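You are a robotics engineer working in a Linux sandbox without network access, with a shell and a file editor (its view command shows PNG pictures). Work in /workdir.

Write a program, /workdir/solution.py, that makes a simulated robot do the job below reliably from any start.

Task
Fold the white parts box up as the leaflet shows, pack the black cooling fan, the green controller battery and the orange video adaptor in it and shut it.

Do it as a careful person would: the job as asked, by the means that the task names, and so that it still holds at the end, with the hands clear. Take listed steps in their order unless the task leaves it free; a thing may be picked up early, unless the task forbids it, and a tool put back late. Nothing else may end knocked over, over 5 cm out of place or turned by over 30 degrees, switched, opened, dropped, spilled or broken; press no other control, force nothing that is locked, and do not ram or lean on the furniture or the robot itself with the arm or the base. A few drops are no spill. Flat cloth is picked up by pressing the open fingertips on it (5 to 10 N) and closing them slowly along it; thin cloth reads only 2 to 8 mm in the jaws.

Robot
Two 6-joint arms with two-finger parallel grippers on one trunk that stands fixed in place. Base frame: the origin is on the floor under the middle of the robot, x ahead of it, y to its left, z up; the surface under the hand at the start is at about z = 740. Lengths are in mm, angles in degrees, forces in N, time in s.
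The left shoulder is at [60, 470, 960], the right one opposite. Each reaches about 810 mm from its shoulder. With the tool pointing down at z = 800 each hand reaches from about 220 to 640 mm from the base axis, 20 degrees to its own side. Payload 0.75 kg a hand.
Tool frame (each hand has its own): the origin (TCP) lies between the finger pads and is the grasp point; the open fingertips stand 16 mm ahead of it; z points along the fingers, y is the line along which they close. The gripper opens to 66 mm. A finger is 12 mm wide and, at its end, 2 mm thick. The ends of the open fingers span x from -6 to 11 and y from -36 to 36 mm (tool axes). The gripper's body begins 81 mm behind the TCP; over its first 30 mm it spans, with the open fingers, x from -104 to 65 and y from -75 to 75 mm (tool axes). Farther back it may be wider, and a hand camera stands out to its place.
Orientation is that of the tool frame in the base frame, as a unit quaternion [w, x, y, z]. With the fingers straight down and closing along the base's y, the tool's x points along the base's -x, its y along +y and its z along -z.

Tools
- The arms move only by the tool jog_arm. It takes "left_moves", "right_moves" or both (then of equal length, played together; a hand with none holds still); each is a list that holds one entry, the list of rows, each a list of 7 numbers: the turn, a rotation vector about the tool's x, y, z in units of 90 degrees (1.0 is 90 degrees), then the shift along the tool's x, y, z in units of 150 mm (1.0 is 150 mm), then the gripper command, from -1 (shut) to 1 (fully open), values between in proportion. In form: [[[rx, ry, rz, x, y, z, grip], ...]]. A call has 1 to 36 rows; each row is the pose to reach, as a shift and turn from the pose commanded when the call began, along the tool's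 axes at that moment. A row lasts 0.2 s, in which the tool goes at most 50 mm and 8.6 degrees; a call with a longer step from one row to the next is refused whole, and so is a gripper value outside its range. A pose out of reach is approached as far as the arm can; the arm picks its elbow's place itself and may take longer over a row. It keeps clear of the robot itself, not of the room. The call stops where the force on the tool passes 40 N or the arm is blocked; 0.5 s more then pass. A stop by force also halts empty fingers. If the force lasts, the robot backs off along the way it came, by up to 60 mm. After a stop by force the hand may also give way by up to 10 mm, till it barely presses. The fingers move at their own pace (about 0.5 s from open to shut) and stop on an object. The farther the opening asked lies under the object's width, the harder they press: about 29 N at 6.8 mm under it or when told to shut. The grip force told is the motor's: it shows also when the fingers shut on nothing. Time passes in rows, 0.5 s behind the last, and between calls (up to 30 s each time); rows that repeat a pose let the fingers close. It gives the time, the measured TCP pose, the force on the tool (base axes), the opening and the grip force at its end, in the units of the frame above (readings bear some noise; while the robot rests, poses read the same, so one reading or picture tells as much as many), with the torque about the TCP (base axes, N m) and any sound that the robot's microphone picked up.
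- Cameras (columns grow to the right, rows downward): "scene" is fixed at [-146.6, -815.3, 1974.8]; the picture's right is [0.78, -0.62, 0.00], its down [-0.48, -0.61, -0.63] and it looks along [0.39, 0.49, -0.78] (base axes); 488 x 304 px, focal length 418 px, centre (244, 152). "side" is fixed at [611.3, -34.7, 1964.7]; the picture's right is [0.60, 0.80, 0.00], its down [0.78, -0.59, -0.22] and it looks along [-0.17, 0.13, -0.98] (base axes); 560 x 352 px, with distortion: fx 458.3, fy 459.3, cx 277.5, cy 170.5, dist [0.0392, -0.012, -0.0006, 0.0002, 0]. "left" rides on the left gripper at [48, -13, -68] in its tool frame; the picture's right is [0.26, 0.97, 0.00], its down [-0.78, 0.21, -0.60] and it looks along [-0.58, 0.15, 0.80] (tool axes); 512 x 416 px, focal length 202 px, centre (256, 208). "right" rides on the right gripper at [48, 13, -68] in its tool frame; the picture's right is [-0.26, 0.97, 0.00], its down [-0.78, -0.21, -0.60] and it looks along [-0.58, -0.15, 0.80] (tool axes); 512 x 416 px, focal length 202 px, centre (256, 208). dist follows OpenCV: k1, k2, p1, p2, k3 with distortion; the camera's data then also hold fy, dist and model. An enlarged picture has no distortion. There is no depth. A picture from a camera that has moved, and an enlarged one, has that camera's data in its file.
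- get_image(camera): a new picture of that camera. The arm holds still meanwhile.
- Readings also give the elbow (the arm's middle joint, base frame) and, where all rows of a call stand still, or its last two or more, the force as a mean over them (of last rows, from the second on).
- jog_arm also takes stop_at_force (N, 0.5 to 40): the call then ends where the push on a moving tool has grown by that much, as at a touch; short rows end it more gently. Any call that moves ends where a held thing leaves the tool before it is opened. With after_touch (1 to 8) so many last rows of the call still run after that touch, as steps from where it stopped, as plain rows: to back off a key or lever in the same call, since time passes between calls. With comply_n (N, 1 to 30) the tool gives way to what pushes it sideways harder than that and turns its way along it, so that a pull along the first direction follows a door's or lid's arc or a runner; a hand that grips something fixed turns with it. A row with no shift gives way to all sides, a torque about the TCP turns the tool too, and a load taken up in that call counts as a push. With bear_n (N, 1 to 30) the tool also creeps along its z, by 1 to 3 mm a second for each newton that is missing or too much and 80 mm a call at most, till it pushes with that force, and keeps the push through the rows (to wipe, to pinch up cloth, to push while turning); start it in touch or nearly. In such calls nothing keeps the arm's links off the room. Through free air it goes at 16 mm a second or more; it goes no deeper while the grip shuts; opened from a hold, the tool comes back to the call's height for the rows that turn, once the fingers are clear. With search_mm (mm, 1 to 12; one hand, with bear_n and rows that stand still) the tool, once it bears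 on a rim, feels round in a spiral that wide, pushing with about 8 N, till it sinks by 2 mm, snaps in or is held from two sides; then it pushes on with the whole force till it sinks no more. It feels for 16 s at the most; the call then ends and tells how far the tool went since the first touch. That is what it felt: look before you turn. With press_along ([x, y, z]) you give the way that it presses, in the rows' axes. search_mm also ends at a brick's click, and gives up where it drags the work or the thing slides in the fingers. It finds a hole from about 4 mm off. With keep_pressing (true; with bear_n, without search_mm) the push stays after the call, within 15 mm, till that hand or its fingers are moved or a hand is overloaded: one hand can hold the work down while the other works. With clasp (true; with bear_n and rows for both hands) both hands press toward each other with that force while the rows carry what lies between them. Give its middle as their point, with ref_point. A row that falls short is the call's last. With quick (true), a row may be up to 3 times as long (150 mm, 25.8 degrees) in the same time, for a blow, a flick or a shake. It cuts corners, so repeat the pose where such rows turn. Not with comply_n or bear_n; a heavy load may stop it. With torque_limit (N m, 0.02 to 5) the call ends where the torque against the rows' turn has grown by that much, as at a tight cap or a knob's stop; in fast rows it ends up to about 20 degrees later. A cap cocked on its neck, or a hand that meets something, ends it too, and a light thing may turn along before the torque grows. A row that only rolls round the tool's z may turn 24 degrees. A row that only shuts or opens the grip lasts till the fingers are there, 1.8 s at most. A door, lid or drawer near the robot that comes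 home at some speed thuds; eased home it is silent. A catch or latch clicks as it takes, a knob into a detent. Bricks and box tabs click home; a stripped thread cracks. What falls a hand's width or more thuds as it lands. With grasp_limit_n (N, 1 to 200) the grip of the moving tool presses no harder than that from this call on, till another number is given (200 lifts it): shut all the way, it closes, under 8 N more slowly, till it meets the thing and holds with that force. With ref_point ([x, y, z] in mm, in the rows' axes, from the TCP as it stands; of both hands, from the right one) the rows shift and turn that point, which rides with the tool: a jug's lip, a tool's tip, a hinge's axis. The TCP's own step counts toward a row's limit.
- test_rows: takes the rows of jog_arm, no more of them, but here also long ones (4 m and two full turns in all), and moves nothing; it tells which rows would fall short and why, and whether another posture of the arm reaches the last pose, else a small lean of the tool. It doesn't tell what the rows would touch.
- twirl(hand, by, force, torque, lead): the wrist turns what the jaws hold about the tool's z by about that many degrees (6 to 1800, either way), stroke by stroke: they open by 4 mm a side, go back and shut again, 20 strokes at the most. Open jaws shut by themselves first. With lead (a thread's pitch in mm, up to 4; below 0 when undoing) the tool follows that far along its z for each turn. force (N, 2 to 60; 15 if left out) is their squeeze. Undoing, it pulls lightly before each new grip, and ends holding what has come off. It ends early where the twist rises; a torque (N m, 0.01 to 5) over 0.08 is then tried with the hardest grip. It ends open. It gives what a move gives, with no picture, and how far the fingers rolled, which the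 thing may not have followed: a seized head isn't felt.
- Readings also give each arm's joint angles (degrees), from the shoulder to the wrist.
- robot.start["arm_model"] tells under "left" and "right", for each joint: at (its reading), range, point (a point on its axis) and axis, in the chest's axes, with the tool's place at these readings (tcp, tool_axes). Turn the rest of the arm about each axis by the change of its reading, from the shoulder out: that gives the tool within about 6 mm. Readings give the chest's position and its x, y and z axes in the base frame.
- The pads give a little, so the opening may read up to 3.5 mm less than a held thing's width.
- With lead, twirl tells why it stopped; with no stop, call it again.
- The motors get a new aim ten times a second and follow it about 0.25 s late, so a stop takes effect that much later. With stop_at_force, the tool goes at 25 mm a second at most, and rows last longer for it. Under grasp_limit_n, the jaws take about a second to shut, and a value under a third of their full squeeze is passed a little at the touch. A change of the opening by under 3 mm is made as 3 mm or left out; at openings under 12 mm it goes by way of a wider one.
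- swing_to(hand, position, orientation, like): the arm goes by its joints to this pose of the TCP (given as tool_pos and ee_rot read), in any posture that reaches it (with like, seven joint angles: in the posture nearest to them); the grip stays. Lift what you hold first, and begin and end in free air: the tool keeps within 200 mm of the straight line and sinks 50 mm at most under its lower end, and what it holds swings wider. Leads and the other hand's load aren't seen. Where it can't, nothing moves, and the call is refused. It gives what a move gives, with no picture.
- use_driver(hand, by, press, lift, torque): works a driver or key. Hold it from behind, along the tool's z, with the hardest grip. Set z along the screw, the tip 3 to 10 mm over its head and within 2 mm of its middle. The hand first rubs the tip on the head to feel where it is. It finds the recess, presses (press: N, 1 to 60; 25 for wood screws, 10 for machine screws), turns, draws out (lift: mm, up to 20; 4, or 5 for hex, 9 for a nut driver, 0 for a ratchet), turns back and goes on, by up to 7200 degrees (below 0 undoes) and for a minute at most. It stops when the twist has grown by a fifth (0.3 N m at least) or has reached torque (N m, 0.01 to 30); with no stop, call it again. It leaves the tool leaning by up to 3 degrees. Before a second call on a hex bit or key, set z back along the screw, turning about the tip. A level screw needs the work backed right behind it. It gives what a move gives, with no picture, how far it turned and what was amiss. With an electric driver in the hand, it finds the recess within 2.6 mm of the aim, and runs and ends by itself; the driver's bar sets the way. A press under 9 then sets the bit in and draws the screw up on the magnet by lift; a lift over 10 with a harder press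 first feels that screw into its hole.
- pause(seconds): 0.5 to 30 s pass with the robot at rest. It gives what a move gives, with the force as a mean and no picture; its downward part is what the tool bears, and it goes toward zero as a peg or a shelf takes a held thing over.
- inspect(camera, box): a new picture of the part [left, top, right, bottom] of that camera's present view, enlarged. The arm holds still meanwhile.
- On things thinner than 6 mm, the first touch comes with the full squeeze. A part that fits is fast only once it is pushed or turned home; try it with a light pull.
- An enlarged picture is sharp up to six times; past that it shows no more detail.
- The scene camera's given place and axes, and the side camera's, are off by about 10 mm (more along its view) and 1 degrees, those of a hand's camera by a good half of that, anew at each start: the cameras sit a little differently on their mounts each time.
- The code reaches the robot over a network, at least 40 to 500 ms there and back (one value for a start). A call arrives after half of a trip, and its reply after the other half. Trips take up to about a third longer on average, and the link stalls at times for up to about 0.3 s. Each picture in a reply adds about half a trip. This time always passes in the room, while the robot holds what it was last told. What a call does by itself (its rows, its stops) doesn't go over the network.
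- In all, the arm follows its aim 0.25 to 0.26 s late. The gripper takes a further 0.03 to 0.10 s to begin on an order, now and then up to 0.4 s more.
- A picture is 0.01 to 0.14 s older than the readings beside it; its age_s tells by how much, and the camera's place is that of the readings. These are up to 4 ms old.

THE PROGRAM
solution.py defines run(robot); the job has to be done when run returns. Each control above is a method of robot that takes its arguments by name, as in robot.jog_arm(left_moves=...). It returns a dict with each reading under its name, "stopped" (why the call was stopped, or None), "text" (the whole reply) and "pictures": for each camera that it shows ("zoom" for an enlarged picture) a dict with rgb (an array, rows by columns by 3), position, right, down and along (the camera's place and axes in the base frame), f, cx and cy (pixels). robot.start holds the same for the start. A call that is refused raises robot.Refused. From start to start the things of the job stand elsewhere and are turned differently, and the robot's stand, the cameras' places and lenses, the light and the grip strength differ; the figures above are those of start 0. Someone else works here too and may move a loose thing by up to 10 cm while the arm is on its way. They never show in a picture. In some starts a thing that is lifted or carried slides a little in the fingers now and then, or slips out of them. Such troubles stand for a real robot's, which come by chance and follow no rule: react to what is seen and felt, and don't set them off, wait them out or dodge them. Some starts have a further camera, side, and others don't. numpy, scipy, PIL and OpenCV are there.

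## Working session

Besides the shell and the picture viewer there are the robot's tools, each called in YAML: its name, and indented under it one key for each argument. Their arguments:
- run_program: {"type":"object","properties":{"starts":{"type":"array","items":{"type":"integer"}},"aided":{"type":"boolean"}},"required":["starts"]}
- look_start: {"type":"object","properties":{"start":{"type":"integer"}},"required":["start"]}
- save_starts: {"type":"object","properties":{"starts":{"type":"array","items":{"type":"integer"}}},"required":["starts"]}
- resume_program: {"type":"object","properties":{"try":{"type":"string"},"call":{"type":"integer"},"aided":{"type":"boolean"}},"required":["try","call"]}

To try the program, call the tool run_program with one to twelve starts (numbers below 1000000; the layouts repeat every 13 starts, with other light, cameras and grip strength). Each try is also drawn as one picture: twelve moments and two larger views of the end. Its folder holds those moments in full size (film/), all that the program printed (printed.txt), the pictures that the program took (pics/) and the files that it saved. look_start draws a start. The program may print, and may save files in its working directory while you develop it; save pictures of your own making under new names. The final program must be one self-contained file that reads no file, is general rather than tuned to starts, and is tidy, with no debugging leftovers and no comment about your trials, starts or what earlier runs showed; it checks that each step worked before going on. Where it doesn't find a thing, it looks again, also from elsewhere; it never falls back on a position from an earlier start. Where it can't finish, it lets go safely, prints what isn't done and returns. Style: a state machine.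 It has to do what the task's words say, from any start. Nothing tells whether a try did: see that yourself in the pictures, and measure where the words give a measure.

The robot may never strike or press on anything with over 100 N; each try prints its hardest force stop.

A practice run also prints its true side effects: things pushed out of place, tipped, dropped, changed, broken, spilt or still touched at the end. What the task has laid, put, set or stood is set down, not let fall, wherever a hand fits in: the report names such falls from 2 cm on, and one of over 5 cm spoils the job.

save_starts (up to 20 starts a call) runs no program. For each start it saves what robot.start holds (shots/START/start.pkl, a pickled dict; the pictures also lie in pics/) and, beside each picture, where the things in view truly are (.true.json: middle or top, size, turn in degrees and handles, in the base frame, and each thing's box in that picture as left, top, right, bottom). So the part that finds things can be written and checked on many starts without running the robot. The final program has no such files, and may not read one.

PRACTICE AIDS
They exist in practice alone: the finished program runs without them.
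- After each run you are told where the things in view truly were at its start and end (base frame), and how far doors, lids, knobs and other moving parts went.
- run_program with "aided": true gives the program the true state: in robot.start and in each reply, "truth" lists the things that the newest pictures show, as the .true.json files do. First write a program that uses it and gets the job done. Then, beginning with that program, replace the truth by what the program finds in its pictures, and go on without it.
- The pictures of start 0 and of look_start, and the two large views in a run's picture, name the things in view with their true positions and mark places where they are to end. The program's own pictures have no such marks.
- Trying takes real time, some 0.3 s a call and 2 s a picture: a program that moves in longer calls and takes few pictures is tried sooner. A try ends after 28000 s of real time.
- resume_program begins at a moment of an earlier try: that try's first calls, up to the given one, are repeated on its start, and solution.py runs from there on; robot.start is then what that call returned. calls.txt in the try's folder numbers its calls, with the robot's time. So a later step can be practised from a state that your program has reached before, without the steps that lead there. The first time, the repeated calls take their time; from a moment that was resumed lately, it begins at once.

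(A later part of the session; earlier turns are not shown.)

```bash
cd /workdir && wc -l src/*.py && cat src/j_lid.py && cat dev/mk.sh dev/r3.py dev/none.py
```

```text
   160 src/a_geom.py
   206 src/b_box.py
   340 src/c_vision.py
   316 src/d_arm.py
    84 src/d_look.py
   122 src/e_calib.py
   259 src/f_stage.py
   262 src/g_fold.py
    65 src/h_ears.py
   178 src/i_front.py
   163 src/j_lid.py
   181 src/k_pack.py
   199 src/m_main.py
   119 src/x_dev.py
  2654 total


# ---------------------------------------------------------------- the lid

def on_lid(box, back, lid, u, along, inward):
    """The point so far along the lid from its crease and so far to its inner side, for these angles."""
    return box.at(u, 76.6 + 45.1 * cos(back) + along * cos(back + lid) - inward * sin(back + lid),
                  CARD / 2 + 45.1 * sin(back) + along * sin(back + lid) + inward * cos(back + lid))


def lid_turn(box):
    """How far the lid has turned from the table."""
    return box.angle['back'] + box.angle['lid']


def lift_steps(box, side, hand):
    """The steps that lift the lid off the table by one of its wings, and let it come to rest."""
    def step(angle, opening, inward=14):
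        axes = leaning(box, np.interp(angle, (0, 70), (10, -15)), hand)
        return on_lid(box, angle, 0, 82 * side, 75 + angle / 70, inward), axes, opening, np.zeros(3)

    first = max(0, box.angle['back'])
    angles = [*np.linspace(first, 70, 8), 58, 46, 38]
    return [step(first, 30, 75), step(first, 30), *(step(angle, 0) for angle in angles), step(38, 30), step(38, 30, 80)]


def creased(box):
    """Whether the lid has been shut before; it then gives before the back wall does, unless it is pushed low."""
    return box.angle['lid'] > 32


def pushing(box, hand, turn):
    """The pose in which the fingers stand behind the lid when it has turned that far from the table."""
    back, low = np.interp(turn, (0, 60, 100), (0, 60, 91)), 20 if creased(box) else 65
    along, inward = np.interp(turn, (50, 110, 164, 176), (105, low, low, 65)), np.interp(turn, (90, 170), (-6, -2))
    return on_lid(box, back, turn - back, 0, along, inward), leaning(box, np.interp(turn, (50, 120), (50, 35)), hand)


def push_steps(box, hand, last):
    """The steps that take the hand behind the lid and push it till it has turned that far from the table."""
    back, lid = box.angle['back'], box.angle['lid']
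    first = min((91 if creased(box) else back) + lid, last)
    tip, axes = pushing(box, hand, first)
    rear = max(box.local(point)[1] for point in (tip, *(on_lid(box, back, lid, 0, along, 0) for along in (0, 143))))
    behind = box.at(0, rear + 22, tip[2] - TABLE - 12)
    poses = [(behind + Z * 90, axes), (behind, axes)]
    poses += [pushing(box, hand, turn) for turn in np.linspace(first, last, int((last - first) / 8) + 2)]
    return [(*pose, 50, np.zeros(3)) for pose in poses]


def let_back(rig, arm, steps):
    """Goes back the way it pushed, so that the lid springs back gently."""
    path = Path(arm).wait(1)
    for tip, axes, *_ in [*steps[-2:2:-1], *steps[1::-1]]:
        path.to(tip, axes)
    rig.play(path)


def pushing_ways(rig, first, last):
    box = Box(0, 0, 0)
    box.fold('back', first)
    return [Way(rig.left, hand, in_box_axes([*steps[:2], *steps[:1:-4][::-1]]), Y)
            for hand in (-1, 1) for steps in [push_steps(box, hand, last)]]


def raise_job(rig):
    """The left hand lifts the lid and pushes it up while the right one holds the floor down."""
    lifting = [Way(rig.left, how, in_box_axes(lift_steps(Box(0, 0, 0), *how)[::3]), Y)
               for how in itertools.product((-1, 1), (1, -1))]
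    pinning = [way for way in pinning_ways(rig.right, (0, -15), (-25, -15), -Y) if way.poses[0][1][0, 1] < 0]
    return [lifting, pushing_ways(rig, 16, 102), pinning]


def raise_back(rig, later):
    """Folds the back wall up, with the lid on it."""
    arm, (lifting, pushes, pinning) = rig.left, stage(rig, raise_job(rig), later)
    rig.log(f'--- raise {lifting.how} {pushes.how}')
    rig.park(rig.right)
    hover(rig, arm, *lift_steps(rig.box, *lifting.how)[0][:2])
    hold_down(rig, pinning, 17)
    if rig.box.angle['back'] < 12:
        rig.doubts = {'back': (0, 40)}
        follow(rig, arm, lift_steps(rig.box, *lifting.how), grasp_limit_n=8)
        rig.log('lifted', arm)
        rig.box.fold('back', 17)
        survey(rig, arm)
    if rig.box.angle['back'] >= 12:
        steps, rig.doubts = push_steps(rig.box, pushes.how, 102), {'back': (10, 64), 'lid': (-4, 20)}
        follow(rig, arm, steps, grasp_limit_n=200)
        rig.log('up', arm)
        let_back(rig, arm, steps)
        rig.box.fold('back', 40)
    let_up(rig, rig.right)
    rig.park(rig.right)
    survey(rig, arm)


def tucking(box):
    """The right hand's poses for shutting: as a stop at the front wall, ahead of the flap, pushing it in, and holding
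    it in."""
    low, high = leaning(box, -45, 1), leaning(box, -13, 1)
    return [(box.at(0, -82, 30), low), (box.at(0, -105, 58), high), (box.at(0, -71, 58), high), (box.at(0, -71, 48), high)]


def shut_job(rig):
    """The left hand pushes the lid over while the right one tucks the flap in."""
    return [pushing_ways(rig, 38, 180)[:1], [Way(rig.right, None, in_box_axes(tucking(Box(0, 0, 0))), -Y)]]


def tuck_flap(rig, hand):
    """The right hand bends the flap in behind the front wall and holds it there, till the left one has lowered the lid
    enough for it to stay."""
    (left, right), box, back = rig.arms, rig.box, rig.box.axes @ -Y
    _, ahead, (bent, _), (held, _) = tucking(box)
    rig.play(Path(right).by(back * 23 + Z * 5, speed=60).to(*ahead))
    for short in (14, 6, 0):
        rig.go(right, bent + back * short, speed=20)
        rig.insist(right)
        rig.log('flap', right)
    rig.go(left, *pushing(box, hand, 164), rows=3)
    rig.play(Path(right).to(held, speed=20).to(push=-8 * Z))
    rig.log('pinned', right)
    rig.play(Path(left).to(*pushing(box, hand, 168), rows=3).wait(0.4).to(*pushing(box, hand, 173), rows=3).wait(0.4))
    rig.log('entered', left)
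    right.trim = np.zeros(6)
    rig.play(Path(right).to(push=np.zeros(3)).by(back * 6 + Z * 3).by(back * 40).by(Z * 40))


def press_home(rig, arm, hand):
    """Presses the lid down, and lifts the hand off it; tells whether it went down to the walls."""
    for turn in range(176, 192, 2):
        rig.play(Path(arm).to(*pushing(rig.box, hand, turn), rows=2).wait(0.2))
        height = arm.at()[2] - TABLE
        rig.log(f'down {turn} {height:.1f}', arm)
        if height < 50 or (arm.at() - arm.goal())[2] > 14:
            break
    rig.play(Path(arm).wait(2).by(Z * 80, speed=50))
    return height < 54


def shut_lid(rig):
    """Pushes the lid over while the right hand keeps the box from sliding, tucks the flap in, and presses the lid down."""
    (left, right), ((_, hand, *_), _) = rig.arms, stage(rig, shut_job(rig))
    rig.log('--- shut')
    rig.park(left)
    stop, axes = tucking(rig.box)[0]
    hover(rig, right, stop + rig.box.axes @ (0, -35, 50), axes)
    stop, steps = tucking(rig.box)[0][0], push_steps(rig.box, hand, 159)
    rig.play(Path(right).to(stop + rig.box.axes @ (0, -15, 0), grip=50).to(stop, speed=40))
    rig.doubts = {'back': (30, 94), 'lid': (0, 98)}
    follow(rig, left, steps, grasp_limit_n=200)
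    rig.log('over', left)
    if np.linalg.norm(left.at() - left.goal()) > 16:
        let_back(rig, left, steps)
        rig.box.angle.update(back=47, lid=max(22, rig.box.angle['lid']))
        raise Failed('the lid is caught on its way')
    tuck_flap(rig, hand)
    if press_home(rig, left, hand):
        rig.box.angle.update(dict.fromkeys(('back', 'lid', 'flap', 'wing+', 'wing-'), 90))
    else:
        rig.box.angle.update(back=52, lid=45)
    rig.park(right)
    survey(rig, left)
#!/bin/bash
cd /workdir; cat src/[a-x]_*.py "$@" > solution.py; python3 -m py_compile solution.py
LIMIT=2300; MISHAPS=4
_count=Job.count
def _c(job,what,most): _count(job,what,min(most,3) if 'rolling' in what or 'raising' in what else min(most,2) if 'shutting' in what else min(most,8))
Job.count=_c
```

```bash
cd /workdir && cat src/m_main.py && cat src/x_dev.py
```

```text
# ---------------------------------------------------------------- the job

# Card springs back, so each crease is folded well past where it has to rest.
# name: the least angle at rest, what is let off that for each whole fold that falls short, the angle that it is folded
# to, and the most that the hand leans for that
FOLDS = {
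    'side+': (81, 2, 149, CRANK), 'side-': (81, 2, 149, CRANK),
    'front ear+': (74, 2, 149, None), 'front ear-': (74, 2, 149, None),
    'back ear+': (80, 1, 153, None), 'back ear-': (80, 1, 153, None),
    'inner': (90, 0.5, 175, None), 'front': (45, 2, 93, 34),
    'wing+': (85, 0.5, 151, CRANK), 'wing-': (85, 0.5, 153, CRANK), 'flap': (50, 2, 105, 24),
}
EARS = ('back ear+', 'front ear+', 'front ear-', 'back ear-')
MOST_MISHAPS = 14


class Job:
    """The state machine. Each state checks its part of the job, takes one step if that is not done, and gives the
    state that comes next."""

    def __init__(self, robot):
        self.rig, self.state, self.mishaps = Rig(robot), self.calibrate, 0
        self.tries, self.whole_folds, self.unsettled = collections.Counter(), collections.Counter(), False
        self.earlier = {name: [] for name in FOLDS}

    def count(self, what, most):
        self.tries[what] += 1
        if self.tries[what] > most:
            raise Hopeless(f'{what} did not work in {most} tries')

    def crease(self, *names):
        """Takes one step at one of these creases; tells whether they all rest as they should."""
        rig = self.rig
        names = [name for name in names if rig.box.folded(name) < FOLDS[name][0] - FOLDS[name][1] * self.whole_folds[name]]
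        if not names:
            return True
        jobs = {name: (ear_job if name in EARS else flap_job)(rig, name) for name in names}
        if not any(ways_here(rig, job, 3) for job in jobs.values()):
            stage(rig, [[way for part, in jobs.values() for way in part]], jobs.values())
        name = max(names, key=lambda name: (bool(ways_here(rig, jobs[name], 3)), bool(ways_here(rig, jobs[name])),
                                            rig.box.folded(name)))
        (*_, goal, lean), later = FOLDS[name], [jobs[other] for other in names if other != name]
        more, angle = min(2, self.whole_folds[name]), rig.box.folded(name)
        self.count(f'folding the {name}', 14)
        if name in EARS:
            tuck_ear(rig, name, goal + more, later)
            self.whole_folds[name] += rig.box.folded(name) > 50
        else:
            self.whole_folds[name] += fold_flap(rig, name, goal + 3 * more, lean, later, self.earlier[name])
            self.earlier[name].append(angle)
        return False

    def unpacked(self):
        """The things that do not lie in the box as they should."""
        box = self.rig.box
        return [item for item in self.rig.items.values() if not in_its_place(item, box)
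                and not (item.inside(box) and self.tries[f'packing the {item.name}'] > 2)]

    def calibrate(self):
        """getting its bearings"""
        self.count('finding the flat box', 3)
        calibrate(self.rig)
        return self.find_things

    def find_things(self):
        """finding the things to pack"""
        for name in THINGS:
            if name not in self.rig.items:
                self.count(f'finding the {name}', 3)
                find_thing(self.rig, name)
        return self.gather

    def gather(self):
        """bringing the things within reach"""
        for item in sorted(self.rig.items.values(), key=lambda item: item.middle[1]):
            if not any(grip.lean <= MOST_LEAN for grip, _ in grips(self.rig, item, [self.rig.right])):
                self.count(f'moving the {item.name}', 5)
                clear_away(self.rig, item.name)
                return self.gather
        return self.fold_sides

    def fold_sides(self):
        """folding the sides up"""
        return self.tuck_ears if self.crease(*SIDES) else self.fold_sides

    def tuck_ears(self):
        """folding the ears in"""
        if min(self.rig.box.angle[name] for name in SIDES) < 55:
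            return self.fold_sides
        return self.crease_inner if self.crease(*EARS) else self.tuck_ears

    def crease_inner(self):
        """creasing the inner wall"""
        return self.fold_front if self.rig.box.angle['front'] > 10 or self.crease('inner') else self.crease_inner

    def fold_front(self):
        """folding the front wall up"""
        return self.roll_in if self.crease('front') else self.fold_front

    def roll_in(self):
        """rolling the inner wall in"""
        if self.rig.box.folded('inner') > 165 and (self.rig.clicks >= 2 or self.tries['rolling the wall in'] > 2):
            return self.fold_lid_flaps
        self.count('rolling the wall in', 6)
        roll_wall(self.rig)
        return self.roll_in

    def fold_lid_flaps(self):
        """folding the lid's wings and flap in"""
        done = self.crease('back ear+', 'back ear-') and self.crease('wing+', 'wing-') and self.crease('flap')
        return self.raise_back if done else self.fold_lid_flaps

    def raise_back(self):
        """folding the back wall up"""
        if self.rig.box.angle['back'] > 28:
            return self.pack
        self.count('raising the back wall', 5)
        raise_back(self.rig, [pack_job(self.rig), shut_job(self.rig)])
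        return self.raise_back

    def pack(self):
        """packing the things"""
        rig, waiting = self.rig, self.unpacked()
        if not waiting:
            return self.shut
        item = min(waiting, key=lambda item: (not item.inside(rig.box), list(THINGS).index(item.name)))
        self.count(f'packing the {item.name}', 8)
        stage(rig, pack_job(rig), [shut_job(rig)])
        pack(rig, item.name)
        return self.pack

    def shut(self):
        """shutting the lid"""
        box = self.rig.box
        if 172 < lid_turn(box) < 192 and box.angle['back'] > 75:
            return None
        if not all(item.inside(box) for item in self.rig.items.values()):
            return self.pack
        self.count('shutting the lid', 4)
        shut_lid(self.rig)
        return self.shut

    def settle(self):
        """Lets go, takes the hands away, and looks at what has become of the box."""
        rig = self.rig
        withdraw(rig)
        if self.state == self.roll_in and rig.clicks >= 2:
            rig.box, rig.doubts = rig.box.rolled(), {}
        if self.state not in (self.calibrate, self.find_things):
            arm = rig.left if rig.box.middle[1] > 0 else rig.right
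            rig.park(rig.other(arm))
            survey(rig, arm)

    def step(self):
        try:
            if self.unsettled:
                self.settle()
                self.unsettled = False
            self.state = self.state()
        except Hopeless:
            raise
        except (Failed, ValueError) as failure:     # a picture that fits nothing can leave the sums without a solution
            self.rig.note('MISHAP', failure)
            self.unsettled, self.mishaps = True, self.mishaps + 1
            if self.mishaps > MOST_MISHAPS:
                raise Hopeless(failure)


def withdraw(rig):
    """Sets down what a hand carries, and opens and lifts the hands that are at their work; one that holds the box
    down goes last."""
    for arm in sorted(rig.arms, key=lambda arm: bool(np.any(arm.push)) and arm.grip == 0):
        carries = arm.grip == 0 and arm.opening > 25
        if carries or arm.at()[2] < TABLE + 115 or np.any(arm.push):
            rig.restate(arm)
            arm.stay()
            if carries:
                with contextlib.suppress(Failed):
                    rig.play(Path(arm).by(Z * min(0, TABLE + 12 - arm.at()[2]), speed=25), stop_at_force=20)
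            path = Path(arm).to(grip=arm.opening + 14).wait(0.6)
            with contextlib.suppress(Unreachable):
                path.by(Z * 25 - arm.axes[:, 2] * 15, grip=OPEN, speed=40)
            rig.play(path.swing(arm.raised(path.q, 50)), grasp_limit_n=200)


def run(robot):
    job = Job(robot)
    try:
        while job.state:
            job.step()
    except Hopeless as reason:
        print(f'Not done: stopped while {job.state.__doc__}: {reason}')
        with contextlib.suppress(Failed):
            withdraw(job.rig)
    for arm in job.rig.arms:
        with contextlib.suppress(Failed):
            job.rig.park(arm)

import pickle, time, os, sys, traceback, io
np.set_printoptions(precision=1, suppress=True, linewidth=250)
TRUE={'side+':'right side','side-':'left side','front ear+':'right front ear','front ear-':'left front ear','back ear+':'right back ear','back ear-':'left back ear','front':'front wall','top':'wall top','inner':'inner wall','back':'back wall','lid':'lid','wing+':'right lid wing','wing-':'left lid wing','flap':'lid flap'}
NAMES={'fan':'black cooling fan','battery':'green controller battery','adaptor':'orange video adaptor'}
HELP=False
_call=Rig.call
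def _dev_call(rig, tool, **k):
    r=_call(rig, tool, **k)
    if not hasattr(rig,'truth'): rig.truth={}; rig.fresh=set(); rig.calls=0
    rig.calls+=1; rig.t=r.get('time_s',getattr(rig,'t',0)); rig.fresh=set()
    for t in r.get('truth',[]):
        n=t['name'].replace('white parts box ',''); rig.truth[n]=t; rig.fresh.add(n)
    for l in r['text'].split('\n'):
        if 'sound' in l or 'heard' in l or 'click' in l or 'thud' in l or 'short' in l or 'stopped in' in l: _write(f'   !! #{rig.calls} '+re.sub('the commanded pose.*|, approached as far as the arm can|\\(the readings.*','',l)[:130]+f" F{rig.left.force} {rig.right.force}")
    rest=[l for l in r['text'].split('\n') if not re.match(r'(time_s|left_|right_|chest|truth)',l) and len(l)<400]
    if tool!='get_image': open('texts.txt','a').write(f'#{rig.calls} '+' | '.join(rest)[:400]+'\n')
    return r
Rig.call=_dev_call
def _write(m): open('log.txt','a').write(m+'\n')
def _note(rig,*a): _write(f"{getattr(rig,'t',0):.0f}s "+' '.join(f'{x:.1f}' if isinstance(x,float) else str(x) for x in a))
Rig.note=_note
def _log(rig,tag,arm=None):
    b=rig.truth.get('white parts box',{'centre':[*rig.box.middle],'yaw':rig.box.yaw}); ang={k:round(rig.truth[v]['now']) for k,v in TRUE.items() if v in rig.fresh and abs(rig.truth[v]['now'])>1.5}
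    last=getattr(rig,'shown',{}); ch={k:v for k,v in ang.items() if abs(last.get(k,0)-v)>1}; rig.shown={**last,**ch}
    m=f"#{rig.calls} {tag}: {[int(v) for v in b['centre']]} {b['yaw']:.0f}"+(f" t{b['tilt']}" if b.get('tilt') else '')+' '+' '.join(f'{k}={v}' for k,v in ch.items())
    if arm: m+=f" | {arm.name[0]} e{arm.at()-arm.goal()} F{np.round(arm.force).astype(int)} w{arm.opening} g{arm.squeeze}"
    if arm and np.any(rig.other(arm).push): o=rig.other(arm); m+=f" || e{o.at()-o.goal()} F{np.round(o.force).astype(int)}"
    rig.note(m)
Rig.log=_log
def aided(rig): return 'white parts box' in rig.truth and rig.box.place[0]!=440
def true_box(rig):
    t=rig.truth['white parts box']; v=vec(*t['centre'][:2],t['yaw'])
    if not hasattr(rig,'shift'): rig.shift=rig.box.place-v; rig.shift[2]=wrap(rig.shift[2])
    b=rig.box.placed(*(v+rig.shift))
    for k,n in TRUE.items():
        if n in rig.truth: b.angle[k]=rig.truth[n]['now']
    return b
def _slip(rig,arm,c):
    if aided(rig): n=Crease(true_box(rig),c.name,c.hand); a=arm.at(c.finger(INNER,arm.opening)); rig.note('      A inside',-(a-n.origin)@n.out,'z',a[2]-TABLE,'tilt',np.degrees(np.arcsin(arm.axes[:,2]@n.out)))
Rig.slip=_slip
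_view=Rig.view
def _dev_view(rig,arm):
    v=_view(rig,arm); v.call=rig.calls; RIG[:]=[rig]; return v
Rig.view=_dev_view; RIG=[]
def keep(rig,v,**k):
    b=true_box(rig) if aided(rig) else rig.box
    pickle.dump(dict(rgb=v.rgb,f=v.focal,cx=v.centre[0]+.5,cy=v.centre[1]+.5,position=v.place,right=v.axes[:,0],down=v.axes[:,1],along=v.axes[:,2],box=tuple(b.place),angle=b.angle,**k),open(f'v{v.call:04d}.pkl','wb'))
_fit_box=fit_box; _recognise=recognise_box
def report(F,view,box,doubts,wide):
    rig=RIG[0]; b=F.box; m=f"  see #{view.call}{'' if wide else ' hov'} n{F.count} {F.share:.2f} "; un=[n for n in doubts if not F.shows(n)]
    ok=F.count>(90 if wide else 50) and F.share>(0.72 if wide else 0.66) and not un
    if wide: keep(rig,view,guess=(tuple(box.place),dict(box.angle)),doubts=dict(doubts),search=(28,9))
    if not aided(rig): rig.note(m,b.place,*[f'{n}={b.folded(n):.0f}' for n in doubts],'' if ok else f'REJECTED {un}'); return F
    t=true_box(rig); d=t.local(b.middle)[:2]; dy=wrap(b.yaw-t.yaw); da={n:b.folded(n)-t.folded(n) for n in CREASES if n!='top' and not t.covered(n)}
    off=np.linalg.norm(d)>5 or abs(dy)>2.5 or (wide and max(map(abs,da.values()))>9)
    rig.note(m+f'd{d} {dy:.1f}',*[f'{n}={t.folded(n):.0f}{v:+.0f}' for n,v in da.items() if n in doubts or (wide and abs(v)>4)],'WRONG' if off and ok else '' if ok else f'REJECTED {un}')
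    if off and ok and HELP: F.box=t
    return F
def fit_box(view,box,doubts,shift,turn):
    F=_fit_box(view,box,doubts,shift,turn); return F if shift else report(F,view,box,doubts,False)
def recognise_box(view,box,doubts): return report(_recognise(view,box,doubts),view,box,doubts,True)
_note_items=note_items
def note_items(rig,view):
    names=_note_items(rig,view); s=''
    for n in names:
        it=rig.items[n]
        if NAMES[n] in rig.truth and hasattr(rig,'shift'):
            t=rig.truth[NAMES[n]]; e=np.linalg.norm(it.middle[:2]-t['centre'][:2]-rig.shift[:2]); s+=f" {n} {e:.0f}/{wrap(it.yaw-t['yaw'],it.symmetry):.0f}"+(' BADITEM' if e>12 else '')
        else: s+=f' {n} {it.middle[:2]} {it.yaw:.0f}'
    if sys._getframe(1).f_code.co_name!='survey' or 'BAD' in s: rig.note(f'  items #{view.call}'+s); keep(rig,view,items={n:rig.truth.get(v) for n,v in NAMES.items()},shift=getattr(rig,'shift',None))
    return names
_slide=slide_box
def slide_box(rig,hold,place): rig.log(f"--- slide {hold.arm.name} {'pinch' if hold.how is None else 'push'} {hold.poses[0][0]} to {place}"); _slide(rig,hold,place)
_calibrate=calibrate
def calibrate(rig):
    st=rig.robot.start; f='/workdir/cal/'+'_'.join(f'{v:.0f}' for v in st['left_tool_pos']+st['right_tool_pos'])+f"_{int(st['pictures']['scene']['rgb'].mean())}.pkl"
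    if CACHE and os.path.exists(f):
        d=pickle.load(open(f,'rb')); rig.box=Box(*d['box']); rig.far_limit=d['far']
        for arm in rig.arms: arm.error,arm.mount=d[arm.name]; arm.true=arm.chain.corrected(arm.error)
        for arm in reversed(rig.arms): rig.park(arm)
    else:
        _calibrate(rig); pickle.dump(dict(box=tuple(rig.box.place),far=rig.far_limit,**{a.name:(a.error,a.mount) for a in rig.arms}),open(f,'wb'))
    rig.picture('scene')
    if aided(rig): true_box(rig); rig.note('shift',rig.shift)
CACHE=True
class _P(pickle.Pickler):
    def persistent_id(s,o):
        if o is s.robot: return 'robot'
        if isinstance(o,type) and globals().get(o.__name__) is o and o.__name__ in('Rig','Arm','Chain','Box','Item','View','Job'): return o.__name__
class _U(pickle.Unpickler):
    def persistent_load(s,n): return s.robot if n=='robot' else globals()[n]
def save_job(job):
    f=open(f'job{job.rig.calls:04d}.pkl','wb'); p=_P(f); p.robot=job.rig.robot; views=[a.open_view for a in job.rig.arms]
    for a in job.rig.arms: a.open_view=None
    p.dump({**job.__dict__,'state':job.state.__name__}); f.close()
    for a,v in zip(job.rig.arms,views): a.open_view=v
    if not os.path.exists('open.pkl'): f=open('open.pkl','wb'); p=_P(f); p.robot=job.rig.robot; p.dump(views); f.close()
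def load_job(robot,path):
    u=_U(open(path,'rb')); u.robot=robot; job=Job.__new__(Job); job.__dict__.update(u.load()); job.state=getattr(job,job.state)
    u=_U(open(os.path.dirname(path)+'/open.pkl','rb')); u.robot=robot
    for a,v in zip(job.rig.arms,u.load()): a.open_view=v; a.read(robot.start)
    return job
_step=Job.step; _init=Job.__init__; RESUME={}; UNTIL=None; LIMIT=3600; MISHAPS=6
def _dev_step(job):
    if job.state.__name__==UNTIL or job.rig.t>LIMIT or job.mishaps>MISHAPS: raise Hopeless('dev stop')
    save_job(job); job.rig.note(f'STATE {job.state.__name__} #{job.rig.calls} cpu {time.process_time():.0f}')
    try: _step(job)
    except Failed: raise
    except Exception: _write('CRASH '+traceback.format_exc()); job.unsettled=True; job.mishaps+=2
def _dev_init(job,robot):
    for path in RESUME:
        old=load_job(robot,f'/workdir/runs/{path}.pkl')
        if len(RESUME)==1 or abs(old.rig.t-robot.start['time_s'])<60:
            job.__dict__.update(old.__dict__); job.state=getattr(job,old.state.__name__); job.unsettled=True; job.mishaps=0; job.tries.clear()
            for a in job.rig.arms: a.stay(); job.rig.restate(a)
            return
    _init(job,robot)
Job.step=_dev_step; Job.__init__=_dev_init
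```

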